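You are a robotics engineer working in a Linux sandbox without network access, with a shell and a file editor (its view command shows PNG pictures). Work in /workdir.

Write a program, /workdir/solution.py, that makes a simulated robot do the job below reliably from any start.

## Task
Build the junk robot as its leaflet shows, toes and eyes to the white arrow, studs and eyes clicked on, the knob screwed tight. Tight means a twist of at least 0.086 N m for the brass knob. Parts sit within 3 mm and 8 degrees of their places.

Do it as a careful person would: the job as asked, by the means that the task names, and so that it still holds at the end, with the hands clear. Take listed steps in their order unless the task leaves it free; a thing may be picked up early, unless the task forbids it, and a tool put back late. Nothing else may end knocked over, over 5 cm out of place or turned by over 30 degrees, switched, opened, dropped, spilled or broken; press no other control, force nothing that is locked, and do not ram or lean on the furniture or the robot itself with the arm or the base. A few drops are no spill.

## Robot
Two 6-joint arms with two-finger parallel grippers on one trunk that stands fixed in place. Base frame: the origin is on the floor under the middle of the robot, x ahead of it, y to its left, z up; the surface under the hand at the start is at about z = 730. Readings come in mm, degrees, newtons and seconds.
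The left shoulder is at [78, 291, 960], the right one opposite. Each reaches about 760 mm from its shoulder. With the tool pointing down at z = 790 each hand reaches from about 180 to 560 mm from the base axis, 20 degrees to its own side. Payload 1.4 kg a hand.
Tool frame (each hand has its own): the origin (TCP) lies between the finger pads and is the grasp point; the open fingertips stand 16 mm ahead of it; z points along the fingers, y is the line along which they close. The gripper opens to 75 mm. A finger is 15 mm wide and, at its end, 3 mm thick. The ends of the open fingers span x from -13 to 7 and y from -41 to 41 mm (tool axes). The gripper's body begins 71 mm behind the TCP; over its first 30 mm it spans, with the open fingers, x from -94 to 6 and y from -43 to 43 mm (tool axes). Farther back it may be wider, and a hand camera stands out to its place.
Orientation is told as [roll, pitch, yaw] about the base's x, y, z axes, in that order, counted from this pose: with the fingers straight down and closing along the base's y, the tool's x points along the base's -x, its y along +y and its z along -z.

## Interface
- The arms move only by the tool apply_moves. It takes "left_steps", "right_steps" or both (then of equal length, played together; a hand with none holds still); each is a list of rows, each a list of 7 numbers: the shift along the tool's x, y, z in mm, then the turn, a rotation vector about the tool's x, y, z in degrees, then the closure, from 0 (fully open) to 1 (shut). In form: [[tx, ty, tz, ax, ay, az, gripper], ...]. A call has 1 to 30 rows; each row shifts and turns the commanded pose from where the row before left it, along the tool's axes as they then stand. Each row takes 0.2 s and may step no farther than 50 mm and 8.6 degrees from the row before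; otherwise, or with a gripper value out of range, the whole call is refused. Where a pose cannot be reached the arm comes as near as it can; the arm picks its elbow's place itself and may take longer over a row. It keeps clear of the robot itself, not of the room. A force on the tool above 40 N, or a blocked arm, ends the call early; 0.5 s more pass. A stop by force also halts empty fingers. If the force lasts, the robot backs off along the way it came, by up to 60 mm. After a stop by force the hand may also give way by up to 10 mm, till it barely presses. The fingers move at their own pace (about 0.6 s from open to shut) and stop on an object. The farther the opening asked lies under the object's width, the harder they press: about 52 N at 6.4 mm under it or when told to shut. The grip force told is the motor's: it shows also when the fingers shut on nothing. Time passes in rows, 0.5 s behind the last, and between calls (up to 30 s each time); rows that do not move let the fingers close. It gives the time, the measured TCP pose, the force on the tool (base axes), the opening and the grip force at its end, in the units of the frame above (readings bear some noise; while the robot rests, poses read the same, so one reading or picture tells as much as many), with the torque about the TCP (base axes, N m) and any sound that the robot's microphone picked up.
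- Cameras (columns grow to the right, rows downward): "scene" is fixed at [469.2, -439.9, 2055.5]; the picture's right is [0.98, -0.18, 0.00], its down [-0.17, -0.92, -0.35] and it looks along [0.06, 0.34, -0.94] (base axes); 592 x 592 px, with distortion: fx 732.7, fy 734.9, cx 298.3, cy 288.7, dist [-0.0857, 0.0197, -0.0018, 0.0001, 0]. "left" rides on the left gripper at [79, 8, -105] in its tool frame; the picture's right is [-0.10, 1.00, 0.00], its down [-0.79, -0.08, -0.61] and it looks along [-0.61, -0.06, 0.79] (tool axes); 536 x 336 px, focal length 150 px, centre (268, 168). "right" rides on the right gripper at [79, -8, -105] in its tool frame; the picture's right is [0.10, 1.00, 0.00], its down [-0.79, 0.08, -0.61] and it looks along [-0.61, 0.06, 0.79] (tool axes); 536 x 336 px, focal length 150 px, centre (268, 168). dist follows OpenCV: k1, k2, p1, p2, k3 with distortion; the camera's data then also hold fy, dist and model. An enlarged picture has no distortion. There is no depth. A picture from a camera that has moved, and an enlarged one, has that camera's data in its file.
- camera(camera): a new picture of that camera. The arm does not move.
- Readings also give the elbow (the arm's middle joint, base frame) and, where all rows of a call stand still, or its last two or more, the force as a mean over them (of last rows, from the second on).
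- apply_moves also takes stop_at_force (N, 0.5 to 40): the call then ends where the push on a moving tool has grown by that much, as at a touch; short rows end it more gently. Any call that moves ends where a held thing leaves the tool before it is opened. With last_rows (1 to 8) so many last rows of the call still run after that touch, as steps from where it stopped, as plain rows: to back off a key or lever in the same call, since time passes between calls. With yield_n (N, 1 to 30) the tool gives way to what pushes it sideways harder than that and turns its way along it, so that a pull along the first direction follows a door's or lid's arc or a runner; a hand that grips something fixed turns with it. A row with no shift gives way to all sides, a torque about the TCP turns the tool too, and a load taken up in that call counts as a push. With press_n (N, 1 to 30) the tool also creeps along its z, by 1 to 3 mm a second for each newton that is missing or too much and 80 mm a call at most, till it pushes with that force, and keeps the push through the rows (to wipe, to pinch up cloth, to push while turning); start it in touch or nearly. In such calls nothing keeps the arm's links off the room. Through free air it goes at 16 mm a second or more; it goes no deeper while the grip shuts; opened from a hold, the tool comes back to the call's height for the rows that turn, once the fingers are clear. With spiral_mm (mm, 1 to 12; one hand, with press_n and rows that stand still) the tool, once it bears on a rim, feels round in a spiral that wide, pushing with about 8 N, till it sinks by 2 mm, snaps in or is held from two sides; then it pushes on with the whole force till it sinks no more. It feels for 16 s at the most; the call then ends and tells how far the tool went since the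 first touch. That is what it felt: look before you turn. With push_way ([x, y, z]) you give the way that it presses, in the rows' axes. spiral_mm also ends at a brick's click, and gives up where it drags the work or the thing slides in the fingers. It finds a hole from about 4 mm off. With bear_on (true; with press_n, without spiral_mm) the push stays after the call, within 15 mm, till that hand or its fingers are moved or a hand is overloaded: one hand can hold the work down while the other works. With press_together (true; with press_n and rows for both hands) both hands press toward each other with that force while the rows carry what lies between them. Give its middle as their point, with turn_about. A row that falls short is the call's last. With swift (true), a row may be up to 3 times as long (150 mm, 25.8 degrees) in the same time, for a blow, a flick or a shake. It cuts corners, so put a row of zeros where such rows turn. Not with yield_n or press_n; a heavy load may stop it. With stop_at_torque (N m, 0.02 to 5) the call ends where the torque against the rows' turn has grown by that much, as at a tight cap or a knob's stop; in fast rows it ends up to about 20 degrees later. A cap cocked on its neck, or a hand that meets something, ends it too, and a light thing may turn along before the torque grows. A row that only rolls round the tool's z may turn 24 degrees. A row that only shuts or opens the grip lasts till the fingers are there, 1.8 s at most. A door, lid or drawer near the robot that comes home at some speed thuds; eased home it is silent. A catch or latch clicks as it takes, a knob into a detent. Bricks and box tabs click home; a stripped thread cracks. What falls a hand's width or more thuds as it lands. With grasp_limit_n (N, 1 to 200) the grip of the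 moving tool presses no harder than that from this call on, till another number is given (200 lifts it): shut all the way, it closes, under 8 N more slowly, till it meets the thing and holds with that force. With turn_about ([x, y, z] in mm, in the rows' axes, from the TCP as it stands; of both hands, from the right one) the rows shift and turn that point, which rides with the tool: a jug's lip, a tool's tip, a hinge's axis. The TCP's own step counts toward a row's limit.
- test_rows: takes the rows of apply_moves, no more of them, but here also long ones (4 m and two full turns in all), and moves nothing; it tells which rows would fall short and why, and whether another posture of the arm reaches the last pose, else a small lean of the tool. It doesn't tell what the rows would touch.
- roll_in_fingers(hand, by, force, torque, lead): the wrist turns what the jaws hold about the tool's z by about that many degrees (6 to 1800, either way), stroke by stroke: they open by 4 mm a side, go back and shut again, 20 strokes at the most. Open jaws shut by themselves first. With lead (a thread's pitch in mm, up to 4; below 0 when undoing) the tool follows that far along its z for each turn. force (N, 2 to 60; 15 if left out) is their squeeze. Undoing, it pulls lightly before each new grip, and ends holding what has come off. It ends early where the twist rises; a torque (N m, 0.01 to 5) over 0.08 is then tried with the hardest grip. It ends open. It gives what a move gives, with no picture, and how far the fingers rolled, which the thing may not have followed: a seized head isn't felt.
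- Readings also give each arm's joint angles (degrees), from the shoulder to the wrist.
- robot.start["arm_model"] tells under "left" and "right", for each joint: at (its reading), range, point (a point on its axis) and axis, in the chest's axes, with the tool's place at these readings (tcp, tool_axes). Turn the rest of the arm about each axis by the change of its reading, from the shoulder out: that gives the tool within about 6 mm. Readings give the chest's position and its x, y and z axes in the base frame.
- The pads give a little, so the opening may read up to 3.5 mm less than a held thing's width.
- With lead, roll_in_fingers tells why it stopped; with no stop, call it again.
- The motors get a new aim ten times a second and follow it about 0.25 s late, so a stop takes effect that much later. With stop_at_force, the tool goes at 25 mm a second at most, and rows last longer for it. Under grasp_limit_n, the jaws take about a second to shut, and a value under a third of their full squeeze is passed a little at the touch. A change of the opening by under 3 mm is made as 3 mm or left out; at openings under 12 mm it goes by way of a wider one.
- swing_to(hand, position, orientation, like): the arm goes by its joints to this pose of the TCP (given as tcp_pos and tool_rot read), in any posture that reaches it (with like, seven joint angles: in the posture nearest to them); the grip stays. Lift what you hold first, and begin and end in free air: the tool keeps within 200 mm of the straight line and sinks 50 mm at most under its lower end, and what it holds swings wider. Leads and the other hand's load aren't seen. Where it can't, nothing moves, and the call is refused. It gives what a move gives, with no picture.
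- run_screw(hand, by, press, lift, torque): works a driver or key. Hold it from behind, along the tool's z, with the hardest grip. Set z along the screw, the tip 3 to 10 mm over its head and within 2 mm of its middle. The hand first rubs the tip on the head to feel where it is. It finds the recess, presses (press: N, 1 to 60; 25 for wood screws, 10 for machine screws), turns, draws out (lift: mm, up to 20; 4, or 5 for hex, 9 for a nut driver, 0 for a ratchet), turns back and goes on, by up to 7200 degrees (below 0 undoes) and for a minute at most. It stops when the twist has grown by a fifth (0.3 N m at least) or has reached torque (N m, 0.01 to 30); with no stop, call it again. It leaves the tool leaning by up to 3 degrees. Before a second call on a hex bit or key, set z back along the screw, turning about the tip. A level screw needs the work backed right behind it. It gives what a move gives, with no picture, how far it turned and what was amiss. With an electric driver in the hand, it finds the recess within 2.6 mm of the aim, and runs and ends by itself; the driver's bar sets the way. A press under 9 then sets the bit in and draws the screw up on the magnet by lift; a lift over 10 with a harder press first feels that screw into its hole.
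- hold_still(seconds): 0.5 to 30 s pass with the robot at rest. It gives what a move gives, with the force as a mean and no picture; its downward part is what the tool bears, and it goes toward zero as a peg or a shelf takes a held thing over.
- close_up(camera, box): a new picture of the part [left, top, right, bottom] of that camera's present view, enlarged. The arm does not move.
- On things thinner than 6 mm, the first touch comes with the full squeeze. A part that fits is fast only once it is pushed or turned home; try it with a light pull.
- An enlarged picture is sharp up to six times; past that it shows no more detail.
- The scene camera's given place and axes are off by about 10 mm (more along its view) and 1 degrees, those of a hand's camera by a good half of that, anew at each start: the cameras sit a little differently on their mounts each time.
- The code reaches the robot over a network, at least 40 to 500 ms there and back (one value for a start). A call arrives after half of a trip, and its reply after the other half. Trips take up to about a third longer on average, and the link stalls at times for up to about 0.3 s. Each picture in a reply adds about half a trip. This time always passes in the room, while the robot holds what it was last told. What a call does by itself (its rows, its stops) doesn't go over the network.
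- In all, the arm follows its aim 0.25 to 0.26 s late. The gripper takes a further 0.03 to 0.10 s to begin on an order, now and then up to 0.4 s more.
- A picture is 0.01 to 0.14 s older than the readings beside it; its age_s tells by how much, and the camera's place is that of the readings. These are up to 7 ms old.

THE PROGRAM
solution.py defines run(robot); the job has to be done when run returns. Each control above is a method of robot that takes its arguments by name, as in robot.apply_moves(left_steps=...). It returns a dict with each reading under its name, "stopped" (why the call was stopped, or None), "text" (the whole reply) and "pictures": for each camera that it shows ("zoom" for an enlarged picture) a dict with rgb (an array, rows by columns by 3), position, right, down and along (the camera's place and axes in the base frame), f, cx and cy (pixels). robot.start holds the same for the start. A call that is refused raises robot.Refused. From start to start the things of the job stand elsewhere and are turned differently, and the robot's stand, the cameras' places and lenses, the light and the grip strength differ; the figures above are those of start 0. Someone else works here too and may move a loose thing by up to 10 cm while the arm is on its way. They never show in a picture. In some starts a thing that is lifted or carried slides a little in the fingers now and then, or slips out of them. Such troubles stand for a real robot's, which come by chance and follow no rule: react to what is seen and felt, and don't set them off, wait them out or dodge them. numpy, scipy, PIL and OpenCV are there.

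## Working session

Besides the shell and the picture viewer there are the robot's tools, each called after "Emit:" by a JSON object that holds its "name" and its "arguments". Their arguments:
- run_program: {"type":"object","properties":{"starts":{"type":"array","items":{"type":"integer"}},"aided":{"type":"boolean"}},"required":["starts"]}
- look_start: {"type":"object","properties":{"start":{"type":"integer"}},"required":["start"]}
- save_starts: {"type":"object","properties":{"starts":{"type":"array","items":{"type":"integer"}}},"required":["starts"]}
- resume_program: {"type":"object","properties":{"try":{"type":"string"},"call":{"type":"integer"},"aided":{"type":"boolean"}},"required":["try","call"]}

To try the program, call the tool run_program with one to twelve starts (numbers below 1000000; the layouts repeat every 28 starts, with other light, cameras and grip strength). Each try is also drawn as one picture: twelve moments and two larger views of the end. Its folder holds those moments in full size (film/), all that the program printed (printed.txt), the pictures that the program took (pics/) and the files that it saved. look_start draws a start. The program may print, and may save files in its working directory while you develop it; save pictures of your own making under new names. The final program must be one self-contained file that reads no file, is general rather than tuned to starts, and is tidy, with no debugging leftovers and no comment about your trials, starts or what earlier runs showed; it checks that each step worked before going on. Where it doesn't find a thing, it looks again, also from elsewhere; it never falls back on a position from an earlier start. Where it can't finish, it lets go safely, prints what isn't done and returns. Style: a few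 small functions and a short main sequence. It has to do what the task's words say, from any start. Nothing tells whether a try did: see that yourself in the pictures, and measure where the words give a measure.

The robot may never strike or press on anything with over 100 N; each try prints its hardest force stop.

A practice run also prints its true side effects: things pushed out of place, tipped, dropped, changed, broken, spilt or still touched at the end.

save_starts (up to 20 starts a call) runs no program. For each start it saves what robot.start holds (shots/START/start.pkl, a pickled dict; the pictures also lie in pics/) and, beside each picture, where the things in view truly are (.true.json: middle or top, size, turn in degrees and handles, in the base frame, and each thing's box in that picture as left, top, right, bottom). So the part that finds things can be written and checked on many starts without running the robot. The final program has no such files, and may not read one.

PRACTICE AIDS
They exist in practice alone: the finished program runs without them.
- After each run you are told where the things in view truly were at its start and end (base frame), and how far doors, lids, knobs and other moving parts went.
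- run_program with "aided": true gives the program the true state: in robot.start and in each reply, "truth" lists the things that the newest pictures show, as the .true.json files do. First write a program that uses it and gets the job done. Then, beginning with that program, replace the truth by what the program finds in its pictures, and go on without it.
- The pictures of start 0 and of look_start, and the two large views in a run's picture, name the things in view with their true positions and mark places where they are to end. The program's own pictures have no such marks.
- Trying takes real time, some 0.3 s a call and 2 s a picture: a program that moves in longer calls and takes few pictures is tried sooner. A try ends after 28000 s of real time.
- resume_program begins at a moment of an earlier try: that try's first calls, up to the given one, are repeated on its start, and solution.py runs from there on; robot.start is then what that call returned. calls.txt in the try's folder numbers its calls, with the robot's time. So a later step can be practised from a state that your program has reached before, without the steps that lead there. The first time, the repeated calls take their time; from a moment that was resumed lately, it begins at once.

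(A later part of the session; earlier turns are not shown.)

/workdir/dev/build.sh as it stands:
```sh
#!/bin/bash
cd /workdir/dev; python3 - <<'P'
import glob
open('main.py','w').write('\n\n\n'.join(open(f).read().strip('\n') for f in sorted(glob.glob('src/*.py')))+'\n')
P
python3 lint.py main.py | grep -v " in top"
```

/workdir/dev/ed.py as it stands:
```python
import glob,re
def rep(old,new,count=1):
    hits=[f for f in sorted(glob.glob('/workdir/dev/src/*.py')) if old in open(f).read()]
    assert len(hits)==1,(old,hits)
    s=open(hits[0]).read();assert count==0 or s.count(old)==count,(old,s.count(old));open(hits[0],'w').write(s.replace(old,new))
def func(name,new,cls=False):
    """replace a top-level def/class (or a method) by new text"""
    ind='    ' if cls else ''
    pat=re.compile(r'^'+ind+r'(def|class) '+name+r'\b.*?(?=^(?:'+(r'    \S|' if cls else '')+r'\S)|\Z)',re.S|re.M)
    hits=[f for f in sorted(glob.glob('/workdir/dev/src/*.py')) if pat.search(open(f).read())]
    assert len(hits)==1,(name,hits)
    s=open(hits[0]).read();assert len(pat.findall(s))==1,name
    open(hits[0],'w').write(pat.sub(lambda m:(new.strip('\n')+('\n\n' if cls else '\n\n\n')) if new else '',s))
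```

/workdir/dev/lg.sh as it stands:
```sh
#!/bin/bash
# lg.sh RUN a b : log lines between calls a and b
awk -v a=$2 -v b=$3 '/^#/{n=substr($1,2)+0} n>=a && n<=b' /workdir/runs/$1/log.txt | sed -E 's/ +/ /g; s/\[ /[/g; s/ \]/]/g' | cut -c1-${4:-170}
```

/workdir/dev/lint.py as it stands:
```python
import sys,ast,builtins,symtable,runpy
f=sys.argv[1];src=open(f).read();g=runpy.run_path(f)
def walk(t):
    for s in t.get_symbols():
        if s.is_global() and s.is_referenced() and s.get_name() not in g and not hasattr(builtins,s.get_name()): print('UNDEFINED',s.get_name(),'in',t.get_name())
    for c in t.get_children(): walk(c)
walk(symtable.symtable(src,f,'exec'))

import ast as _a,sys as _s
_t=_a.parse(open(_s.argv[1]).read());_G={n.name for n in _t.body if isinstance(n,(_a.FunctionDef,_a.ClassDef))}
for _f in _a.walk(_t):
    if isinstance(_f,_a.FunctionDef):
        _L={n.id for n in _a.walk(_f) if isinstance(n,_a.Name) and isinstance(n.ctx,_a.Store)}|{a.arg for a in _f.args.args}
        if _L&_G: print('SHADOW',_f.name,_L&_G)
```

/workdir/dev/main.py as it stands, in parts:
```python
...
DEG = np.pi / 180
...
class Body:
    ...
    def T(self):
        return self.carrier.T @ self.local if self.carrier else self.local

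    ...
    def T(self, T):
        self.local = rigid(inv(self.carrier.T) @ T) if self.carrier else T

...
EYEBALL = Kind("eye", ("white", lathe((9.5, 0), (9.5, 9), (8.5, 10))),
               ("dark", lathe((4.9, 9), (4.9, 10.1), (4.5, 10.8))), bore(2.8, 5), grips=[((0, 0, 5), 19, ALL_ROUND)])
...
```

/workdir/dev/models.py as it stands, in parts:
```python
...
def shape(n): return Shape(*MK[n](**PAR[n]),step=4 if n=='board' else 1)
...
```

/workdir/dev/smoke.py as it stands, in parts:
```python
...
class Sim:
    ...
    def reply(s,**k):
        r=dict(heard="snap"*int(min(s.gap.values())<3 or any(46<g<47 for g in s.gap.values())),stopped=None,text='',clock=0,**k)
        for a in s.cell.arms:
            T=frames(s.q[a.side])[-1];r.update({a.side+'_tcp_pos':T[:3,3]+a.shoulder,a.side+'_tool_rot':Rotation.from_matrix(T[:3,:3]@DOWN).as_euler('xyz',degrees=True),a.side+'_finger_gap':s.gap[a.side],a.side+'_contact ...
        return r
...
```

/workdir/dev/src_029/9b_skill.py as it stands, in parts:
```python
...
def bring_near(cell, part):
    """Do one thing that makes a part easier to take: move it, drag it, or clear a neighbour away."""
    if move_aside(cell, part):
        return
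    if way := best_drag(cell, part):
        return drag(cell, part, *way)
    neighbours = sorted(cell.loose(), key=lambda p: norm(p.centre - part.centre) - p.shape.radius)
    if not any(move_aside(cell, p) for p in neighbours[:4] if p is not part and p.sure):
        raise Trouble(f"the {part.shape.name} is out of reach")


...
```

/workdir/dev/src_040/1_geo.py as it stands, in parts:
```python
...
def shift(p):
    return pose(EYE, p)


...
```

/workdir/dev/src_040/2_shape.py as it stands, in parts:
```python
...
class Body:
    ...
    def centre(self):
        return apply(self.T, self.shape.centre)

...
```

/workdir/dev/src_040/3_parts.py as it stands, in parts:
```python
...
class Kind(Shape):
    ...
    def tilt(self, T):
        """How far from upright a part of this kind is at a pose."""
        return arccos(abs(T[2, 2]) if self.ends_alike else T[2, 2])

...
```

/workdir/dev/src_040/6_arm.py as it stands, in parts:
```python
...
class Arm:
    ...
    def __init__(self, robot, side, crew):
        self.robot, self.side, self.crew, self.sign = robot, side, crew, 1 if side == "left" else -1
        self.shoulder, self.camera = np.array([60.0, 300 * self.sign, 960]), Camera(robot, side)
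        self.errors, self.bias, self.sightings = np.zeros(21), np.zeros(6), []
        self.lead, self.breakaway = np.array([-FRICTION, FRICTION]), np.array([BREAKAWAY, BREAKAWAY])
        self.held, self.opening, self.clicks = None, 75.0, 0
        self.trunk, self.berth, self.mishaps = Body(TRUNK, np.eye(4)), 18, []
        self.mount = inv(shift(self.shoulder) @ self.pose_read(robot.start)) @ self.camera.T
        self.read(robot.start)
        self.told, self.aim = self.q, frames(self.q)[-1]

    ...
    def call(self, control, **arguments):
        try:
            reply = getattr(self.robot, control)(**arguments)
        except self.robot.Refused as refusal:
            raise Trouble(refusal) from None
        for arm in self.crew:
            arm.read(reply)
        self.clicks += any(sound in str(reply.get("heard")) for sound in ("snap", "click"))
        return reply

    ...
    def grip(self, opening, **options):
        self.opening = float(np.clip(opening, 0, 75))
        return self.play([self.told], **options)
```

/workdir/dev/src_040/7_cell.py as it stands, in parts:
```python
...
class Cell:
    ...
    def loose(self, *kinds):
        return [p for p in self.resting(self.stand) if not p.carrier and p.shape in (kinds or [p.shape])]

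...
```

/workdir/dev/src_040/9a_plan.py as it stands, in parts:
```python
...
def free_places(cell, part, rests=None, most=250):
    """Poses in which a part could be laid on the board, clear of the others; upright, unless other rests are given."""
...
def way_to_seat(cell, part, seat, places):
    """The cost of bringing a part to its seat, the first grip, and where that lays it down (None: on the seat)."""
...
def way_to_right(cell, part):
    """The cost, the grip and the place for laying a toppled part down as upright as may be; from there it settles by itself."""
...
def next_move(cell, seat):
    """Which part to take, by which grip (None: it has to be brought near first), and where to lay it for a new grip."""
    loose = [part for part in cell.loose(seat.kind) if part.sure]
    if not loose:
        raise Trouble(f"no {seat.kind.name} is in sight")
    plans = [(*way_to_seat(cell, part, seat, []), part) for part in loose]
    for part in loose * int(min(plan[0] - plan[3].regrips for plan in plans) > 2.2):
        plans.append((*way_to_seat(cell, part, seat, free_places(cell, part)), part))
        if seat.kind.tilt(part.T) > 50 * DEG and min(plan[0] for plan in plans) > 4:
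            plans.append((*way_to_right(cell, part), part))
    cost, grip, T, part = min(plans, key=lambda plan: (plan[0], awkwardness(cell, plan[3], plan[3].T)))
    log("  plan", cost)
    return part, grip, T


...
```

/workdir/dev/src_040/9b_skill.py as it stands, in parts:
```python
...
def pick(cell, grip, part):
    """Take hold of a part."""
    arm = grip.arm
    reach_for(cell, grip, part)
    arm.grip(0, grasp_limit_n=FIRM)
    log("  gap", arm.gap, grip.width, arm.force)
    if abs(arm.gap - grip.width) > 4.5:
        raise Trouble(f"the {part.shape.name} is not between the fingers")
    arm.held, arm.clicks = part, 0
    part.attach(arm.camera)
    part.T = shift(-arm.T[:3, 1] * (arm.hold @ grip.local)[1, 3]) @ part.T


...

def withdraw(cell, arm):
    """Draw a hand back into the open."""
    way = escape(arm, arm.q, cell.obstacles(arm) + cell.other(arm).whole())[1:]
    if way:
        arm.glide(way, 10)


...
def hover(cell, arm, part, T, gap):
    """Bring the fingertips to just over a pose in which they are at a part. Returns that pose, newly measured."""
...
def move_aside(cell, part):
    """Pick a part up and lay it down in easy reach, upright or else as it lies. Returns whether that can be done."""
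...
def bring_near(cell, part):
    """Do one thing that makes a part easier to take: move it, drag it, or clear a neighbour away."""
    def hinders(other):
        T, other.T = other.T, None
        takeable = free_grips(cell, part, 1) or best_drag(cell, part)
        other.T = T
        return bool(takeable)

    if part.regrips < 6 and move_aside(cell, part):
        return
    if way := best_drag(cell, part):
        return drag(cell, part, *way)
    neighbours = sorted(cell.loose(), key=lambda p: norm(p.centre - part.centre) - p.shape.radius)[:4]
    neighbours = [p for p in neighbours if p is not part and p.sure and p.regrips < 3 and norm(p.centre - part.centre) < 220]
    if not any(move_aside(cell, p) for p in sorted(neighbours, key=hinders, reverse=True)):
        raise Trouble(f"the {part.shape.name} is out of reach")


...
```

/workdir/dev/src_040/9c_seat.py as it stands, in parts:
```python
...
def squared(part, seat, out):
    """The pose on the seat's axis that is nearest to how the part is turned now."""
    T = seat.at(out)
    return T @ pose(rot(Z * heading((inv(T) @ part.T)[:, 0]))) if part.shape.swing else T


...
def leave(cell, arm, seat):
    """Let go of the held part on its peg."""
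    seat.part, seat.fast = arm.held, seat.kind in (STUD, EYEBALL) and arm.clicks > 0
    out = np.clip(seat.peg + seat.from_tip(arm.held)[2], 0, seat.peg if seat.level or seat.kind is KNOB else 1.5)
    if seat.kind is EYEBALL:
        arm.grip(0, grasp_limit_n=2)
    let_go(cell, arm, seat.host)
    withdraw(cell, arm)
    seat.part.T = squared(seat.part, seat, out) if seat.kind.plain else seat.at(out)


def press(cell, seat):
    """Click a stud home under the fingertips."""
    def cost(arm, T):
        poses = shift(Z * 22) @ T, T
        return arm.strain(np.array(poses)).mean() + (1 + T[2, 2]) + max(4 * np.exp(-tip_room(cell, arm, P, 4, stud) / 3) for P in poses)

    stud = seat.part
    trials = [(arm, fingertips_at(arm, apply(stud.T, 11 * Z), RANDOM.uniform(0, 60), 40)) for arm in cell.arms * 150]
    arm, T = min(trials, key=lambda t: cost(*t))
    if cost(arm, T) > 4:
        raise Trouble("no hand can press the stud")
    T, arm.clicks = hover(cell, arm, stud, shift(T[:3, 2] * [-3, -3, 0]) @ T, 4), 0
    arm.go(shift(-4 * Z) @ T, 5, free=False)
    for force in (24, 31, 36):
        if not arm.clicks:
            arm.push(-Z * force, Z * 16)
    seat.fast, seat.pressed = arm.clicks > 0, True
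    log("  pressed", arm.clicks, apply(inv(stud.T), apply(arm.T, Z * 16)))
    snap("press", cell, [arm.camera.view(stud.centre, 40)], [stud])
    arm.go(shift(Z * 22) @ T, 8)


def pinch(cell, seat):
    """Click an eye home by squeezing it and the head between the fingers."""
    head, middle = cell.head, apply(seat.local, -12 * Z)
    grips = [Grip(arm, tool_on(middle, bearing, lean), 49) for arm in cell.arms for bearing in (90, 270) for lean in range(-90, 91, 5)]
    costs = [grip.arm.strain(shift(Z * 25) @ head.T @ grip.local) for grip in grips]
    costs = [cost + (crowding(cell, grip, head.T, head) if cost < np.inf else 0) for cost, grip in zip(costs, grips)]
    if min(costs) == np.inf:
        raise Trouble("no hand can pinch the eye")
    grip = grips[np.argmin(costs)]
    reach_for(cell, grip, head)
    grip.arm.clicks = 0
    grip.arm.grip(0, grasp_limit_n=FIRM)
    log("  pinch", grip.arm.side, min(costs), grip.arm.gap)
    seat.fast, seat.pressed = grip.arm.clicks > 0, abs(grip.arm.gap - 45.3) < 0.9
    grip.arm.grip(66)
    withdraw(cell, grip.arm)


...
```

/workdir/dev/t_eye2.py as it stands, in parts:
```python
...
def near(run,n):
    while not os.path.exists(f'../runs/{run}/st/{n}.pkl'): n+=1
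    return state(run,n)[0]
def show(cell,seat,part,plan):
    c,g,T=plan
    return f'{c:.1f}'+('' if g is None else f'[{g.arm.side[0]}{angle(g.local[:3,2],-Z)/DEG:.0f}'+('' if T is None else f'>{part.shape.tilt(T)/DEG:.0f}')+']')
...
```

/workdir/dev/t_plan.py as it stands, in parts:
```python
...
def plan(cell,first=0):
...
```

```bash
cd /workdir/dev; cat src/7_cell.py; cat lab.py
```

```text
# ---------------------------------------------------------------- the workplace

OPEN = 16.0
FIRM = 200
TIGHT = 0.086
HOME = 1.8


class Part(Body):
    """One of the things of the job; it is sure once the pictures leave no doubt about how it lies."""

    def __init__(self, kind):
        super().__init__(kind, None)
        self.regrips, self.doubts, self.sure = 0, 0, False


class Cell:
    """The robot and what it knows of the things around it."""

    def __init__(self, robot):
        self.scene, self.arms = Camera(robot, "scene"), []
        self.parts = [Part(k) for k in (STAND, SHOE, SHOE, REEL, REEL, CHINA, CHINA, TIN, STUD, STUD, COG, LIMB, LIMB,
                                        COLLAR, HEAD, EYEBALL, EYEBALL, DOME, BLUE, KNOB)]
        self.stand, self.tin, self.head = (next(p for p in self.parts if p.shape is k) for k in (STAND, TIN, HEAD))
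        self.arms += [Arm(robot, side, self.arms) for side in ("left", "right")]
        self.board, self.easel, self.site, self.fixed = None, None, None, []
        self.seats, self.phantoms, self.changed, self.patience = leaflet(self), [], False, 30

    def other(self, arm):
        return self.arms[arm is self.arms[0]]

    def resting(self, *but):
        return [p for p in self.parts if p.T is not None and p not in but and all(p is not a.held for a in self.arms)]

    def built(self, *but):
        return [p for p in self.resting(*but) if p.rides(self.stand)]

    def loose(self, *kinds):
        return [p for p in self.resting(self.stand) if not p.carrier and p.shape in (kinds or [p.shape])]

    def obstacles(self, arm, *but):
        return [arm.trunk] + self.fixed + self.resting(*but)

    def screens(self):
        """All that may hide something from a camera."""
        bodies = [p for p in self.parts if p.T is not None] + [self.board, self.arms[0].trunk]
        for arm in self.arms:
            for body in arm.whole(laden=False):
                body.attach(arm.camera)
                bodies.append(body)
        return bodies


def margins(arm, q, obstacles):
    """An arm's clearance from things and, apart from that, from the robot itself with its wide berth."""
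    gaps, wide = clearances(arm.bodies(q), obstacles, 15).min(0), np.array([b.berth > 15 for b in obstacles])
    return np.array([gaps[~wide].min(), gaps[wide].min()])


def way_is_free(arm, a, b, obstacles, slack):
    """Whether the straight way between two postures keeps clear; near its ends, slack will do."""
    length = abs(b - a) @ [450, 400, 350, 240, 170, 130]
    for t in RANDOM.permutation(np.linspace(0, 1, int(length / 28) + 3)[1:-1]):
        wanted = np.minimum(slack[0] + t * length / 15, slack[1] + (1 - t) * length / 15).clip(max=14)
        if (margins(arm, a + t * (b - a), obstacles) < wanted).any():
            return False
    return True


def escape(arm, q, obstacles, legs=3):
    """Postures on a way from q out into the open, in a few straight legs."""
    def gaps_at(posture):
        return clearances(arm.bodies(posture), obstacles, OPEN)

    def want(gaps):
        return OPEN - gaps[:, ~wide].min() + max(8 - gaps[:, wide].min(), 0) / 2

    T, wide, start = arm.tool(q), np.array([b.berth > 15 for b in obstacles]), gaps_at(q)
    back, trials = -T[:3, 2], [(want(start) + 2, [q])]
    along = (T @ arm.hold)[:3, 2] if arm.held else T[:3, 0] * np.sign(T[2, 0])
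    aside = unit(np.cross(Z, T[:3, 3] - arm.shoulder))
    ways = [back, Z, back + Z, back * [1, 1, 0.1], along, along + back, back - along, aside, -aside, X, X + Z]
    for way in unit(np.array(ways)) if legs and want(start) > 0 else ():
        path, gaps, least, harm = [q], start, start, 0
        while want(gaps) > 0 and len(path) < 14 and harm + 0.3 * len(path) < min(cost for cost, _ in trials):
            path = path + [arm.solve(shift(way * 10 * len(path)) @ T)]
            if leeway(path[-1]) < min(leeway(q), -DEG):
                break
            gaps = gaps_at(path[-1])
            least = np.minimum(least, gaps)
            harm = 5 * (np.minimum(start, np.where(wide, 2, 8)) - least).max(initial=0)
            trials += [(want(gaps) + 0.3 * len(path) + harm, path)] * int(want(gaps) < want(start))
    path = min(trials, key=lambda t: t[0])[1]
    return path + escape(arm, path[-1], obstacles, legs - 1)[1:] if len(path) > 1 else path


def step_aside(arm, q, attempt):
    """A posture near q: at first one straight above it, later also one drawn in or shifted at random."""
    choice = RANDOM.integers(3) * (attempt > 7)
    if choice == 1:
        tucked = np.r_[q[0], RANDOM.uniform([-60, -10, 0], [0, 40, 60]) * DEG, q[4:] * RANDOM.uniform(0.5, 1)]
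        return q + RANDOM.uniform(0.1, 1) * (tucked - q)
    way = RANDOM.normal(0, 45, 3) if choice else Z * RANDOM.uniform(20, min(50 + 25 * attempt, 240))
    return arm.solve(shift(way) @ arm.tool(q))


def route(arm, start, goal, obstacles):
    """Joint waypoints from one posture to another around the obstacles, or None. Ways grow from both ends until they meet."""
    def branch(path):
        return path, margins(arm, path[-1], obstacles) - 2

    def joins(a, b):
        return way_is_free(arm, a[0][-1], b[0][-1], obstacles, (a[1], b[1]))

    trees = [branch([start])], [branch([goal])]
    if joins(trees[0][0], trees[1][0]):
        return [goal]
    for attempt in range(500):
        own, other = trees[attempt % 2], trees[1 - attempt % 2]
        parent = own[RANDOM.integers(len(own)) * (attempt > 20)]
        new = branch(parent[0] + [step_aside(arm, parent[0][-1], attempt)])
        if leeway(new[0][-1]) > 0 and (new[1] >= np.minimum(12, parent[1])).all() and joins(parent, new):
            own.append(new)
            for partner in other[:1] + other[1:][-2:]:
                if joins(new, partner):
                    return (new[0] + partner[0][::-1])[::1 - attempt % 2 * 2][1:]
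    return None


def move(cell, arm, goal):
    """Take an arm to a posture, round all that is in its way."""
    if goal is arm.q:
        return
    other, way = cell.other(arm).whole(), None
    obstacles = cell.obstacles(arm) + other
    if clearance(arm.whole(goal), other) > -15:
        out, home = escape(arm, arm.q, obstacles), escape(arm, goal, obstacles)[::-1]
        way = route(arm, out[-1], home[0], obstacles)
    if way is None:
        raise Blocked(f"no free way for the {arm.side} arm")
    arm.bias = arm.bias * np.exp(-(norm(goal - arm.q) / 0.5) ** 2)
    for leg, pace in ((out[1:], 10), (way, 25 if arm.held else 33), (home[1:], 10)):
        if leg:
            arm.glide(leg, pace)


def travel(cell, arm, goal):
    """Take an arm to a posture; the other arm makes room where it has to."""
    try:
        move(cell, arm, goal)
    except Blocked:
        move(cell, cell.other(arm), folded(cell, cell.other(arm)))
        move(cell, arm, goal)


def set_fingers(cell, arm, opening):
    """Open or shut the empty fingers, in a place where they meet nothing on their way."""
    for attempt in range(200 * (abs(opening - arm.opening) > 1)):
        q, obstacles = step_aside(arm, arm.q, attempt) if attempt else arm.q, cell.obstacles(arm)
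        sweep = [finger for gap in np.linspace(arm.gap, opening, 6) for finger in fingers(arm.tool(q), gap)]
        if clearance(sweep, obstacles[1:]) > 10 and (not attempt or leeway(q) > 0 and clearance(arm.bodies(q), obstacles) > 10):
            travel(cell, arm, q)
            return arm.grip(opening)
    if abs(opening - arm.opening) > 1:
        raise Blocked(f"no room for the {arm.side} fingers")


def folded(cell, arm):
    """The posture in which an arm is at its side, out of the scene camera's view of the board."""
    postures = [np.array([swing * arm.sign, -25, 25, 70, 0, 0]) * DEG for swing in range(75, 0, -15)]
    return next((q for q in postures if clearance(arm.bodies(q), [arm.trunk] + cell.fixed) > 10), postures[-1])


def park(cell, *arms):
    for arm in arms or cell.arms:
        if abs(folded(cell, arm) - arm.q).max() > 3 * DEG:
            travel(cell, arm, folded(cell, arm))


def aiming(arm, target, distance, bearing, lean, dip=0.0):
    """The posture whose camera looks at a target from a distance, the tool leaning toward a bearing."""
    R = rot(Z * bearing) @ rot(-Y * lean) @ DOWN
    sight = R @ rot(Y * dip) @ arm.mount[:3, 2]
    return arm.solve(pose(R, target - distance * sight - R @ arm.mount[:3, 3]))


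def measure_mount(arm):
    """Find where a hand's camera truly sits, from its pictures of the fingers."""
    def attempt(_):
        return [fit([view], pair, {lens: doubt * spread(1, 0.09)}, [Body(HAND, shift(Z * 2))], reaches).min()
                for (view, pair), doubt, reaches in zip(shots, (6, 2), ((70, 20, 8, 3), (20, 8, 4, 3)))][-1]

    lens, shots = Body(None, arm.mount), []
    lens.gain = arm.camera.gain
    for opening in (25, 70):
        arm.grip(opening)
        shots.append((arm.camera.view(apply(arm.T, [0, 0, 4]), 36), fingers(np.eye(4), arm.gap)))
        shots[-1][0].camera = lens
    keep_best([lens], attempt, range(5))
    arm.mount = lens.T
    arm.refresh()


def learn_errors(arm):
    """Fit the arm's error model to the places where its camera was found."""
    scale = np.r_[25, 25, 3, [3 * DEG] * 6, np.array([0.01, 2, 3, 6, 6, 0.01]) * DEG, spread(1, 0.4)]

    def misses(x):
        return np.array([twist(arm.links(q, x * scale)[-1] @ arm.mount, T) / spread(1, 0.23) for q, T in arm.sightings])

    x = arm.errors / scale
    for _ in range(4):
        now = misses(x)
        trust = 1 / np.sqrt(1 + (norm(now) / max(2 * np.median(norm(now)), 3)) ** 4)[:, None]
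        J = np.array([((misses(x + 1e-3 * e) - now) * trust).ravel() / 1e-3 for e in np.eye(len(x))])
        x = x - np.linalg.solve(J @ J.T + np.eye(len(x)), J @ (now * trust).ravel() + x)
    arm.errors, arm.bias = x * scale, np.zeros(6)
    arm.refresh()


def calibrate(cell, arm):
    """Look at the board from many sides and learn how the arm's readings are off."""
    def sighting(doubt):
        reach, free = int(view.f * doubt / 60) + 7, {arm.camera: doubt * spread(1, 0.17)}
        return np.sort(fit([view], marks, free, cell.screens(), (reach, reach // 3, 4, 3)))[-6:].mean()

    marks, wanted = [cell.board] + cell.resting(), 12
    park(cell, cell.other(arm))
    for _ in range(2000):
        known = len(arm.sightings)
        target = apply(cell.board.T, RANDOM.uniform([-130, -80, 0], [130, 80, 0]))
        bearing = heading(target - arm.shoulder) + (known > 1) * RANDOM.uniform(0.2, 1.3) * (-1) ** (known // 3)
        q = aiming(arm, target, RANDOM.uniform(220, 420), bearing, RANDOM.uniform(-15, 25 + 40 * (known > 2)) * DEG,
                   RANDOM.uniform(15, 35) * DEG)
        berth = 70 if known < 3 else 35
        if leeway(q) < 2 * DEG or clearance(arm.bodies(q), cell.obstacles(arm), berth) < berth:
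            continue
        travel(cell, arm, q)
        view = arm.camera.view(target, 170)
        if known < 2:
            balance(cell, view)
        if keep_best([arm.camera], sighting, [16 if known == 0 else 6 if known < 4 else 3] * 4, 0.6) > 0.5:
            arm.sightings.append((arm.q, arm.camera.T))
            learn_errors(arm)
            arm.trunk.T = about(arm.shoulder, Z * arm.errors[3] / 2) @ shift(arm.errors[:3])
        if len(arm.sightings) == wanted:
            log(arm.errors[:3], arm.errors[3:15] / DEG, arm.errors[15:18], arm.errors[18:] / DEG)
            return
    raise Trouble(f"the {arm.side} camera does not find the board")


def snap(*a):
    pass


def log(*a):
    print(*[np.round(x, 2) if isinstance(x, (float, np.ndarray)) else x for x in a], flush=True)
"""dev harness: call counting, checkpoints, overlays"""
from dv import *
import traceback,io
cv2.setNumThreads(1)
SHAPES={id(v):k for k,v in vars(main).items() if isinstance(v,Shape)}
class Bot:
    cap=limit=1e9
    def __init__(s,robot): s._r=robot;s.n=0;s.start=robot.start;s.Refused=robot.Refused;s.clock=0;s.last=None
    def __getattr__(s,name):
        def f(**k):
            if s.n>s.limit or time.time()-T0>s.cap: raise Stop()
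            s.n+=1
            try: r=getattr(s._r,name)(**k)
            except s.Refused: _log('REFUSED',name);raise
            s.clock=r.get('clock',s.clock);s.last=r
            for l in r['text'].split('\n'):
                if any(w in l.lower() for w in('sound','heard','click','thud','crack','short','meet')): _log('SOUND',l[:200])
            return r
        return f
BOT=None;OUT=None
class Pk(pickle.Pickler):
    def persistent_id(s,o): return 'bot' if isinstance(o,Bot) else SHAPES.get(id(o)) if isinstance(o,Shape) else None
class Un(pickle.Unpickler):
    def persistent_load(s,k): return BOT if k=='bot' else getattr(main,k)
def ckpt(*o):
    Pk(open(f'ck{BOT.n}.pkl','wb')).dump((BOT.n,o));_log(f'== ckpt clock {BOT.clock:.0f} cpu {time.process_time():.0f} real {time.time()-T0:.0f}')
def load(path):
    n,o=Un(open(path,'rb')).load()
    if BOT: BOT.n=n
    return o
def begin(robot):
    global BOT,T0;BOT=Bot(robot);T0=time.time();os.makedirs('ov',exist_ok=True);os.makedirs('st',exist_ok=True);return BOT
def _snap(tag,cell,views,bodies):
    Image.fromarray(np.hstack([label(draw(v,bodies,cell.screens())[:336],f'{BOT.n} {tag}') for v in views])).save(f'ov/{BOT.n:04}_{tag}.jpg',quality=88)
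def _log(*a): print(f'#{BOT.n if BOT else 0}',*[np.round(x,2) if isinstance(x,(float,np.floating,np.ndarray)) else x for x in a],flush=True,file=OUT)
main.snap=snap=_snap;main.log=log=_log
def pack(v): return dict(rgb=v.rgb,f=v.f,cx=v.middle[0]+.5,cy=v.middle[1]+.5,T=v.camera.T.copy(),cam=v.camera.name,gain=v.camera.gain.copy())

_play,_glide=Arm.play,Arm.glide
def _rec(x): pickle.dump(x,open('moves.pkl','ab'))
def play(s,commands,**o):
    q,t=s.q,s.told;r=_play(s,commands,**o)
    _rec(dict(n=BOT.n,side=s.side,q0=q,told=t,cmd=np.array(commands),q1=s.q,f=s.force,m=r[s.side+'_moment'],held=s.held and s.held.shape.name,o=o,by=sys._getframe(1).f_code.co_name,goal=getattr(s,'_goal',None),lead=s.lead.copy(),stopped=r['stopped']));s._goal=None
    return r
def glide(s,way,*a,**o):
    s._goal=(way[-1],a,o);return _glide(s,way,*a,**o)
Arm.play,Arm.glide=play,glide
def resume(robot,path):
    global CELL;begin(robot);cell,seats=load('/workdir/runs/'+path);CELL=cell
    return cell,seats

_zoom=Camera.zoom;CELL=None
_init=Cell.__init__
def init(s,r):
    global CELL;_init(s,r);CELL=s
Cell.__init__=init
class Pk2(Pk):
    def persistent_id(s,o): return 'Z' if isinstance(o,np.ndarray) and o.size>50000 else Pk.persistent_id(s,o)
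def zoom(s,*a):
    v=_zoom(s,*a)
    if CELL and os.path.isdir('st'):
        Pk2(open(f'st/{BOT.n}.pkl','wb')).dump((CELL,s.name,v.f,v.middle,cv2.imencode('.png',v.rgb)[1].tobytes()))
    return v
Camera.zoom=zoom
def up(cell):
    for a in cell.arms:
        if not hasattr(a,'aim'): a.aim=frames(a.told)[-1]
    return cell
def state(run,*ns,frozen=False):
    """cell as it was at the last of these pictures, and the views"""
    o=[Un(open(f'/workdir/runs/{run}/st/{n}.pkl','rb')).load() for n in ns];cell=o[-1][0]
    cam=lambda c,name:next(x for x in [c.scene]+[a.camera for a in c.arms] if x.name==name)
    return cell,[View(dict(rgb=cv2.imdecode(np.frombuffer(png,np.uint8),1),f=f,cx=m[0]+.5,cy=m[1]+.5),cam(c if frozen else cell,name)) for c,name,f,m,png in o]


class Stop(BaseException): pass
def whole(robot,path=None,which=None,cap=115):
    """the whole job with checkpoints; the long log goes to log.txt"""
    global OUT;import resource
    OUT=open('log.txt','w');notes=[];Bot.cap=cap*60
    def say(*a):
        if sys.exc_info()[1] is not None and not isinstance(sys.exc_info()[1],(Trouble,Stop)): traceback.print_exc(file=OUT);notes.append('BUG')
        _log('!!',*a);notes.append(f'#{BOT.n} '+' '.join(map(str,a)).replace('Trying again: ','').replace('the ','')[:48])
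    main.print=say;done=0
    try:
        if path: cell,seats=resume(robot,path)
        else: cell=Cell(begin(robot));seats=cell.seats;get_ready(cell);ckpt(cell,seats)
        for s in agenda(seats) if which is None else [seats[i] for i in which]:
            _log('==== seat',seats.index(s),s.kind.name);Bot.limit=BOT.n+500
            try: persist(cell,mount,s);done+=1
            except (Trouble,Stop):
                say('GAVE UP',s.kind.name);Bot.limit=1e9;cell.changed=True
                if s.kind not in (STUD,COG,LIMB,EYEBALL) or seats[-1].part or time.time()-T0>Bot.cap: break
            ckpt(cell,seats)
        persist(cell,park)
    except Stop: notes.append('TIME CAP')
    except Exception: traceback.print_exc(file=OUT);OUT.flush();notes.append(traceback.format_exc(limit=-1)[-300:])
    print('; '.join(notes)[-500:]);print(f'done {done} cpu {time.process_time():.0f} real {time.time()-T0:.0f} MB {resource.getrusage(0).ru_maxrss//1024}')
def moves(run):
    f=open(f'/workdir/runs/{run}/moves.pkl','rb');o={}
    try:
        while 1: m=pickle.load(f);o[m['n']]=m
    except EOFError: return o
```

```bash
cd /workdir/dev; cat t_eye2.py; echo ------; cat t_mnt.py; echo -----; cat exp3.py; echo ----; cat t_press.py; echo; grep -nE "====|!!|take|plan|drag|examined" ../runs/040_start200/log.txt | tail -70
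```

```text
from t_plan import *
def near(run,n):
    while not os.path.exists(f'../runs/{run}/st/{n}.pkl'): n+=1
    return state(run,n)[0]
def show(cell,seat,part,plan):
    c,g,T=plan
    return f'{c:.1f}'+('' if g is None else f'[{g.arm.side[0]}{angle(g.local[:3,2],-Z)/DEG:.0f}'+('' if T is None else f'>{part.shape.tilt(T)/DEG:.0f}')+']')
if __name__=='__main__':
  for n in (1149,1196,1244,1283,1345,1441,1489):
    cell=near('040_start200',n);seat=next(s for s in cell.seats if not s.part);part=cell.loose(EYEBALL)[0]
    for a in cell.arms: a.mishaps=[]
    t0=time.process_time();o=[show(cell,seat,part,way_to_seat(cell,part,seat,[])),show(cell,seat,part,way_to_seat(cell,part,seat,free_places(cell,part))),show(cell,seat,part,way_to_right(cell,part))]
    side=part.T[:3,:3] if abs(part.T[2,2])<.1 else rot(Y*np.pi/2)
    t1=time.process_time()
    for k in range(2): o.append(show(cell,seat,part,way_to_seat(cell,part,seat,free_places(cell,part,[EYE,side,side],400))))
    h=free_grips(cell,part,12)
    print(n,part.centre.round(),round(part.shape.tilt(part.T)/DEG),part.regrips,*o,len(h),h and [way_aside(cell,part,h,r)[0] is not None for r in(None,[part.T[:3,:3]])],'cpu %.1f %.1f'%(t1-t0,time.process_time()-t1),flush=True)
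------
from t_plan import *
def why(run,n,si):
    cell,(v,)=state(run,n);arm=next(a for a in cell.arms if a.held);arm.camera.zoom=lambda *a:v
    main.snap=lambda*a:0
    seat=next(s for s in cell.seats if s.kind is arm.held.shape and not s.part)
    for tag in('before','after'):
        if tag=='after': check_hold(cell,arm)
        grip=Grip(arm,inv(arm.hold),arm.gap);part=arm.held
        grip.width=min((g[1] for g in part.shape.grips),key=lambda w:abs(w-arm.gap))
        costs=seat_costs(arm,grip.local,seat)[:,0];o=[]
        for k in np.argsort(costs)[:3]:
            if costs[k]==np.inf: break
            Ts=[seat.at(out)@seat.turns[k][0] for out in(seat.peg+12,6,0)]
            o.append(f'c{costs[k]:.1f} lee{[round(float(leeway(arm.solve(T@grip.local))/DEG)) for T in Ts]} room{[round(float(room(cell,grip,T,part,6)),1) for T in Ts]}')
        if not o: o=['lee %.1f'%max(leeway(arm.solve(seat.at(seat.peg+12)@t@grip.local))/DEG for t,_ in seat.turns)]
        print(run,n,tag,arm.side,grip.width,grip.local[:3,3].round(1),'%.1f'%mountings(cell,grip,part,seat)[0],*o)
for r,ns in(('200',(1255,1357,1400)),('190',(1077,1111,1146)),('193',(907,944)),('187',(1365,))):
    for n in ns: why('040_start'+r,n,0)
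-----
from lab import *
import lab
def run(robot):
    lab.OUT=open('log.txt','w');Bot.cap=14*60
    def say(*a): lab._log('!!',*a);print('!!',*a)
    main.print=say
    cell=Cell(begin(robot))
    try:
      get_ready(cell);ckpt(cell,cell.seats)
      for n in range(7):
        if cell.changed: persist(cell,look_round,[LIMB,EYEBALL])
        bad=[p for p in cell.loose() if p.shape in(LIMB,EYEBALL) and p.sure and len(free_grips(cell,p,2))<2]
        print(lab.BOT.n,[(p.shape.name,p.centre.round()) for p in bad],[p.shape.name for p in cell.parts if p.T is None])
        if not bad: break
        p=max(bad,key=lambda p:p.centre[0])
        try: bring_near(cell,p)
        except Trouble as e: print('T',e);cell.changed=True
        ckpt(cell,cell.seats)
    except Stop: print('cap')
    except Exception: traceback.print_exc(file=sys.stdout)
----
from t_plan import *
def trial(cell,part,tag):
    print(tag,part.shape.name[-3:],part.centre.round(),end=': ');t0=time.process_time()
    for n in range(6):
        if len(free_grips(cell,part,2))>1: print('OK',end='');break
        w=best_drag(cell,part)
        if not w:
            nb=[p for p in cell.loose() if p is not part and norm(p.centre-part.centre)<220 and free_grips(cell,p,1)]
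            if not nb: print('FAIL',end='');break
            for p in nb: p.T=None
            print('clear',len(nb),end=' ');continue
        arm,T,pull,gap,F=w;print(f'({arm.side[0]} F{F} {pull[:2].round()} lean{angle(T[:3,2],-Z)/DEG:.0f} q6 {arm.solve(T)[5]/DEG:.0f})',end=' ')
        part.T=shift(.85*pull)@part.T;settle(cell,part,part.centre+Z*1000)
    print(' cpu %.0f'%(time.process_time()-t0),flush=True)
if __name__=='__main__':
  for k in eval(sys.argv[1]):
    for off in([0,0,0],[-25,0,0]):
        cell=world(k)
        for a in cell.arms: a.errors[:3]=off;a.refresh()
        trial(cell,max(cell.loose(LIMB),key=lambda p:p.centre[0]),f'{k} {off[0]}')

382:#937 take collar cog left lean 37.5 [337.7  270.28 748.1 ]
403:#993 ==== seat 13 spice tin
404:#995   plan 0.25
405:#995 take spice tin left lean 30.0 [344.5   64.18 760.1 ]
434:#1057 ==== seat 14 eye
435:#1059   plan 4.05
436:#1059 take eye right lean 82.5 [535.03 -90.46 740.28]
458:#1119 ==== seat 15 eye
459:#1121   plan 9.0
460:#1121 take eye left lean 120.0 [218.69  97.55 741.5 ]
466:#1135 !! Trying again: the left arm falls short
467:#1148   plan 9.0
468:#1148 take eye right lean -90.0 [217.94  97.31 739.31]
482:#1195 examined eye 0.58 [298.94  58.77 746.74] [ 0.01 -0.6  -0.71]
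484:#1195   plan 4.83
485:#1195 take eye left lean 157.5 [298.94  58.77 747.45]
496:#1243 examined eye 0.46 [470.29 -32.46 750.21] [-2.51  4.29 -1.91]
498:#1243   plan 3.82
499:#1243 take eye right lean 82.5 [470.29 -32.46 750.21]
508:#1255 !! Trying again: the eye cannot be seated as it is held
512:#1282 examined eye 0.46 [320.48  42.02 752.09] [-8.12 -0.71 -0.08]
514:#1282   plan 2.9
515:#1282 take eye right lean 82.5 [320.48  42.02 752.09]
530:#1314 !! Trying again: the eye has slipped
534:#1344 examined eye 0.49 [323.92  90.62 751.44] [ 1.36 -1.67 -0.55]
536:#1344   plan 3.63
537:#1344 take eye right lean 82.5 [323.92  90.62 751.44]
546:#1357 !! Trying again: the eye cannot be seated as it is held
550:#1384 examined eye 0.65 [310.03  74.31 751.17] [-3.05  2.08 -0.92]
552:#1384   plan 3.67
553:#1384 take eye right lean 82.5 [310.03  74.31 751.17]
562:#1400 !! Trying again: the eye cannot be seated as it is held
569:#1440 examined eye 0.57 [323.98  62.66 746.49] [ 0.23  0.04 -0.96]
571:#1440   plan 4.83
572:#1440 take eye left lean -150.0 [323.98  62.66 747.45]
583:#1488 examined eye 0.52 [362.03 402.76 751.49] [ 2.67  7.32 -0.63]
585:#1488   plan 9.0
586:#1488 take bell dome left lean 0.0 [280.72 321.75 753.1 ]
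595:#1507   plan 9.0
596:#1507 take bell dome left lean 0.0 [384.97 337.08 753.1 ]
605:#1525   plan 9.0
606:#1525 take bell dome left lean 0.0 [313.34 280.76 753.1 ]
615:#1549   plan 9.0
616:#1549 take blue bead left lean 0.0 [250.85 247.45 749.1 ]
625:#1568   plan 9.0
626:#1568 take blue bead left lean 0.0 [342.77 313.24 749.1 ]
635:#1587   plan 9.0
636:#1587 !! Trying again: the eye is out of reach
637:#1599   plan 9.0
638:#1599 !! Trying again: the eye is out of reach
639:#1609   plan 9.0
640:#1609 !! Trying again: the eye is out of reach
641:#1609 !! GAVE UP eye
643:#1609 ==== seat 13 spice tin
646:#1627 ==== seat 16 bell dome
647:#1629   plan 0.46
648:#1629 take bell dome left lean 22.5 [341.63  60.42 753.1 ]
665:#1681 ==== seat 17 blue bead
666:#1683   plan 0.36
667:#1683 take blue bead left lean 22.5 [450.88  12.86 749.1 ]
683:#1722 ==== seat 18 brass knob
684:#1724   plan 0.32
685:#1724 take brass knob left lean 22.5 [394.89   4.64 753.05]
786:#1900 ==== seat 13 spice tin
789:#1909 ==== seat 18 brass knob
791:#1911 ==== seat 13 spice tin
794:#1917 ==== seat 18 brass knob
796:#1919 ==== seat 9 red cog
799:#1927 ==== seat 10 spring arm
802:#1934 ==== seat 11 spring arm
```

```bash
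cd /workdir/dev; cat > e_.py <<'E'
from ed import *
# 1 pop
rep('''        self.clicks += any(sound in str(reply.get("heard")) for sound in ("snap", "click"))
''','''        heard = str(reply.get("heard"))
        self.clicked = (self.clicked or "snap" in heard or "click" in heard) and "pop" not in heard
''')
rep('self.held, self.opening, self.clicks = None, 75.0, 0','self.held, self.opening, self.clicked = None, 75.0, False')
rep('arm.held, arm.clicks = part, 0','arm.held, arm.clicked = part, False')
rep('''    seat.part, seat.fast = arm.held, seat.kind in (STUD, EYEBALL) and arm.clicks > 0
    out = ''','''    seat.part = arm.held
    out = ''')
rep('''    withdraw(cell, arm)
    seat.part.T = squared(seat.part, seat, out) if seat.kind.plain else seat.at(out)
''','''    seat.part.T = squared(seat.part, seat, out) if seat.kind.plain else seat.at(out)
    withdraw(cell, arm)
    seat.fast = seat.kind in (STUD, EYEBALL) and arm.clicked
''') if 0 else 0
rep('''    seat.part.T = squared(seat.part, seat, out) if seat.kind.plain else seat.at(out)
''','''    seat.part.T = squared(seat.part, seat, out) if seat.kind.plain else seat.at(out)
    seat.fast = seat.kind in (STUD, EYEBALL) and arm.clicked
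''')
rep('T, arm.clicks = hover(cell, arm, stud, shift(T[:3, 2] * [-3, -3, 0]) @ T, 4), 0','T, arm.clicked = hover(cell, arm, stud, shift(T[:3, 2] * [-3, -3, 0]) @ T, 4), False')
rep('seat.fast, seat.pressed = arm.clicks > 0, True','seat.fast, seat.pressed = arm.clicked, True')
rep('grip.arm.clicks = 0','grip.arm.clicked = False')
rep('seat.fast, seat.pressed = grip.arm.clicks > 0, abs','seat.fast, seat.pressed = grip.arm.clicked, abs')
rep('arm.clicks','arm.clicked',0)
E
python3 e_.py; grep -n "click" src/*.py; grep -h SOUND ../runs/040_start*/log.txt | sed 's/^#[0-9]* //' | cut -c1-120 | sed 's/[0-9.]\+/N/g' | sort | uniq -c | sort -rn | head -20; bash lg.sh 040_start188 990 1012
```

```text
src/6_arm.py:90:        self.held, self.opening, self.clicked = None, 75.0, False
src/6_arm.py:166:        self.clicked = (self.clicked or "snap" in heard or "click" in heard) and "pop" not in heard
src/9b_skill.py:158:    arm.held, arm.clicked = part, False
src/9c_seat.py:155:            if seat.kind is STUD and not arm.clicked:
src/9c_seat.py:168:    seat.fast = seat.kind in (STUD, EYEBALL) and arm.clicked
src/9c_seat.py:182:    T, arm.clicked = hover(cell, arm, stud, shift(T[:3, 2] * [-3, -3, 0]) @ T, 4), False
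src/9c_seat.py:185:        if not arm.clicked:
src/9c_seat.py:187:    seat.fast, seat.pressed = arm.clicked, True
src/9c_seat.py:188:    log("  pressed", arm.clicked, apply(inv(stud.T), apply(arm.T, Z * 16)))
src/9c_seat.py:203:    grip.arm.clicked = False
src/9c_seat.py:206:    seat.fast, seat.pressed = grip.arm.clicked, abs(grip.arm.gap - 45.3) < 0.9
src/9c_seat.py:251:    if seat.kind is not STUD and not arm.clicked and not on_peg(seat, at * [0.6, 0.6, 1] - 1.5 * Z):
     43 SOUND heard: snap
      4 SOUND left hand out of reach, approached as far as the arm can: row N (row N: the arm would meet the robot's body; short
      3 SOUND right hand out of reach, approached as far as the arm can: row N (row N: the arm would meet the robot's body; shor
      1 SOUND left hand out of reach, approached as far as the arm can: row N (row N: the arm would meet the other arm; short 
      1 SOUND heard: thud
      1 SOUND heard: pop
#990 work 0.55 [0.1 2.15 7.38] [0.46 0.84 0.] [0.1 0.6 0.1]
#991 trim 1 [-0.04 0.16 -0.29]
#993 work 0.58 [1.8 -1.38 7.09] [0.43 0.92 0.] [-1. 0.8 -0.7]
#994 trim 1 [-0.23 -0.44 0.03]
#996 work 0.56 [0.74 1. 6.69] [0.6 1.18 0.] [0.3 0.9 -1.1]
#997 trim 1 [0.4 0.21 1.43]
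#999 work 0.57 [0.83 -0.31 4.6] [0.73 1.59 0.] [-0.4 -0.6 -0.1]
#999 trim 0 [0.25 0.18 0.84]
#1002 work 0.51 [-0.41 -0.19 -4.72] [1.76 2.85 0.] [-0.8 -0.8 -0.1]
#1003 SOUND heard: snap
#1004 SOUND heard: pop
#1005 == ckpt clock 1632 cpu 254 real 2112
#1005 ==== seat 9 red cog
#1007 best turn 0.69 0.0
#1007 plan 0.82
#1007 take red cog left lean 30.0 [512.84 -48.16 748.1]
```

```bash
cd /workdir/dev; cat > e_.py <<'E'
from ed import *
# 2 next_move
rep('''    for part in loose * int(min(plan[0] - plan[3].regrips for plan in plans) > 2.2):
        plans.append((*way_to_seat(cell, part, seat, free_places(cell, part)), part))
        if seat.kind.tilt(part.T) > 50 * DEG and min(plan[0] for plan in plans) > 4:
            plans.append((*way_to_right(cell, part), part))
''','''    for part in loose * int(min(plan[0] - min(plan[3].regrips, 3) for plan in plans) > 2.2):
        plans.append((*way_to_seat(cell, part, seat, free_places(cell, part)), part))
    for part in loose:
        if seat.kind.tilt(part.T) > 50 * DEG and min(plan[0] for plan in plans) > 3.5 + 0.1 * part.regrips:
            plans.append((*way_to_right(cell, part), part))
            places = free_places(cell, part, [EYE, part.T[:3, :3], part.T[:3, :3]], 400)
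            plans.append((*way_to_seat(cell, part, seat, places), part))
''')
rep('    if part.regrips < 6 and move_aside(cell, part):','    if move_aside(cell, part):')
E
python3 e_.py; bash build.sh; cat > t_eye3.py <<'E'
from t_eye2 import *
for n in (1058,1120,1149,1196,1244,1283,1345,1441,1489):
    cell=near('040_start200',n-1);seat=next(s for s in cell.seats if not s.part)
    for a in cell.arms: a.mishaps=[]
    for p in cell.loose(EYEBALL): p.sure=True
    t0=time.process_time();part,g,T=next_move(cell,seat)
    print(n,part.centre.round(),round(part.shape.tilt(part.T)/DEG),part.regrips,show(cell,seat,part,(0,g,T)),'cpu %.1f'%(time.process_time()-t0),flush=True)
E
python3 t_eye3.py & python3 t_mnt.py > /tmp/mnt.txt; wait; cat /tmp/mnt.txt
```

```text
1058 [535. -90. 740.] 90 0 0.0[r83] cpu 8.7
1120 [219.  98. 741.] 89 0 0.0[l120>89] cpu 4.9
1149 [218.  97. 739.] 86 0 0.0[l97>86] cpu 4.4
1196 [299.  59. 747.] 180 1 0.0[l157>105] cpu 2.3
1244 [473. -37. 752.] 105 2 0.0[r97>45] cpu 3.4
1283 [329.  43. 752.] 82 3 0.0[r83] cpu 0.2
1345 [323.  92. 752.] 84 4 0.0[r83] cpu 0.6
1441 [324.  63. 747.] 180 6 0.0[l172>120] cpu 2.4
1489 [359. 395. 752.] 105 7 0.0[l83>30] cpu 3.2
040_start200 1255 before right 19 [ 4.6 13.5  8.4] 3.0 c2.1 lee[17, 16, 16] room[9.0, -0.2, -1.8] c2.1 lee[14, 15, 15] room[8.2, 2.9, 0.7] c2.1 lee[14, 13, 13] room[9.0, -1.7, -2.7]
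040_start200 1255 after right 19 [ 3.7 13.9  7. ] inf c2.1 lee[17, 17, 17] room[9.0, -1.5, -2.8] c2.1 lee[15, 15, 16] room[9.0, 3.5, -0.4] c2.1 lee[14, 14, 13] room[9.0, -2.6, -2.7]
040_start200 1357 before right 19 [-10.7   0.    8.9] 3.5 c2.1 lee[14, 13, 13] room[9.0, -0.9, -3.0] c2.1 lee[12, 11, 11] room[9.0, -1.1, -3.6] c2.2 lee[10, 8, 7] room[9.0, -1.4, -2.3]
040_start200 1357 after right 19 [-9.8 -0.   8.1] inf c2.1 lee[14, 13, 13] room[9.0, -1.5, -3.1] c2.1 lee[12, 11, 11] room[9.0, -1.8, -3.5] c2.2 lee[8, 6, 5] room[9.0, -2.1, -2.3]
040_start200 1400 before right 19 [-10.   -2.7   9.1] 3.5 c2.1 lee[13, 12, 12] room[9.0, -0.4, -2.9] c2.2 lee[11, 10, 9] room[9.0, -0.7, -3.3] c2.2 lee[9, 8, 8] room[9.0, -1.1, -2.2]
040_start200 1400 after right 19 [-12.3  -3.5   7.2] inf c2.3 lee[12, 12, 11] room[9.0, -2.7, -2.9] c2.3 lee[10, 9, 8] room[9.0, -2.2, -3.4] c2.4 lee[9, 7, 7] room[9.0, -1.7, -2.5]
040_start190 1077 before right 17.4 [ 4.4  5.3 15.9] 1.5 c0.8 lee[22, 24, 24] room[-8.8, 5.4, 2.6] c0.9 lee[21, 21, 21] room[-20.9, -8.2, -4.6] c1.1 lee[16, 17, 17] room[-32.0, -17.3, -13.8]
040_start190 1077 after right 17.4 [ 4.5  6.3 15.4] inf c0.8 lee[21, 24, 23] room[-3.8, 7.3, 2.3] c1.0 lee[21, 21, 20] room[-20.1, -7.8, -4.3] c1.1 lee[16, 17, 17] room[-27.3, -17.7, -14.2]
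040_start190 1111 before right 17.4 [ 4.7  5.6 16. ] 1.3 c0.8 lee[23, 23, 23] room[-10.6, 3.3, 2.6] c0.9 lee[20, 20, 20] room[-22.9, -9.1, -5.5] c1.1 lee[15, 16, 16] room[-32.7, -17.9, -16.3]
040_start190 1111 after right 17.4 [ 5.   7.9 15.3] inf c0.9 lee[19, 22, 23] room[-3.1, 7.1, 2.1] c1.0 lee[22, 21, 21] room[-14.7, -5.5, -1.8] c1.1 lee[17, 17, 17] room[-29.1, -13.8, -11.6]
040_start190 1146 before right 17.4 [ 4.   4.8 17. ] 1.2 c0.8 lee[23, 23, 23] room[-10.5, 3.9, 3.7] c0.9 lee[20, 20, 20] room[-22.0, -9.0, -5.4] c1.1 lee[5, 10, 11] room[7.6, 9.0, 3.7]
040_start190 1146 after right 17.4 [ 4.1  6.3 16.9] inf c0.8 lee[21, 23, 23] room[-5.5, 7.9, 3.5] c0.9 lee[21, 20, 20] room[-19.1, -8.6, -5.4] c1.1 lee[16, 17, 17] room[-28.6, -18.2, -15.3]
040_start193 907 before left 17.4 [-5.2  6.2 -6.8] 0.9 c0.7 lee[12, 18, 20] room[9.0, 7.4, 1.8] c0.8 lee[13, 19, 20] room[9.0, 7.4, 1.4] c0.8 lee[11, 18, 20] room[9.0, 7.8, 2.2]
040_start193 907 after left 17.4 [-5.2  6.  -4.6] inf c0.7 lee[12, 18, 20] room[9.0, 5.2, -0.2] c0.8 lee[13, 18, 19] room[9.0, 5.2, -0.5] c0.8 lee[12, 18, 20] room[9.0, 5.8, -0.2]
040_start193 944 before left 17.4 [-2.8  7.8 -6.4] 1.0 c0.8 lee[8, 15, 16] room[7.3, 7.4, 1.8] c0.9 lee[9, 15, 17] room[6.6, 7.6, 1.8] c0.9 lee[8, 15, 17] room[8.6, 7.0, 1.4]
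040_start193 944 after left 17.4 [-3.1  7.7 -4.1] inf c0.8 lee[10, 16, 18] room[9.0, 5.4, -0.6] c0.8 lee[10, 17, 18] room[9.0, 5.4, -0.2] c0.9 lee[10, 16, 18] room[9.0, 4.8, -0.6]
040_start187 1365 before right 25.5 [-9.  -0.  19.6] 2.3 c2.2 lee[0, 4, 4] room[9.0, 7.5, 6.6]
040_start187 1365 after right 25.5 [-9.1  0.2 19.5] inf lee -3.0
```

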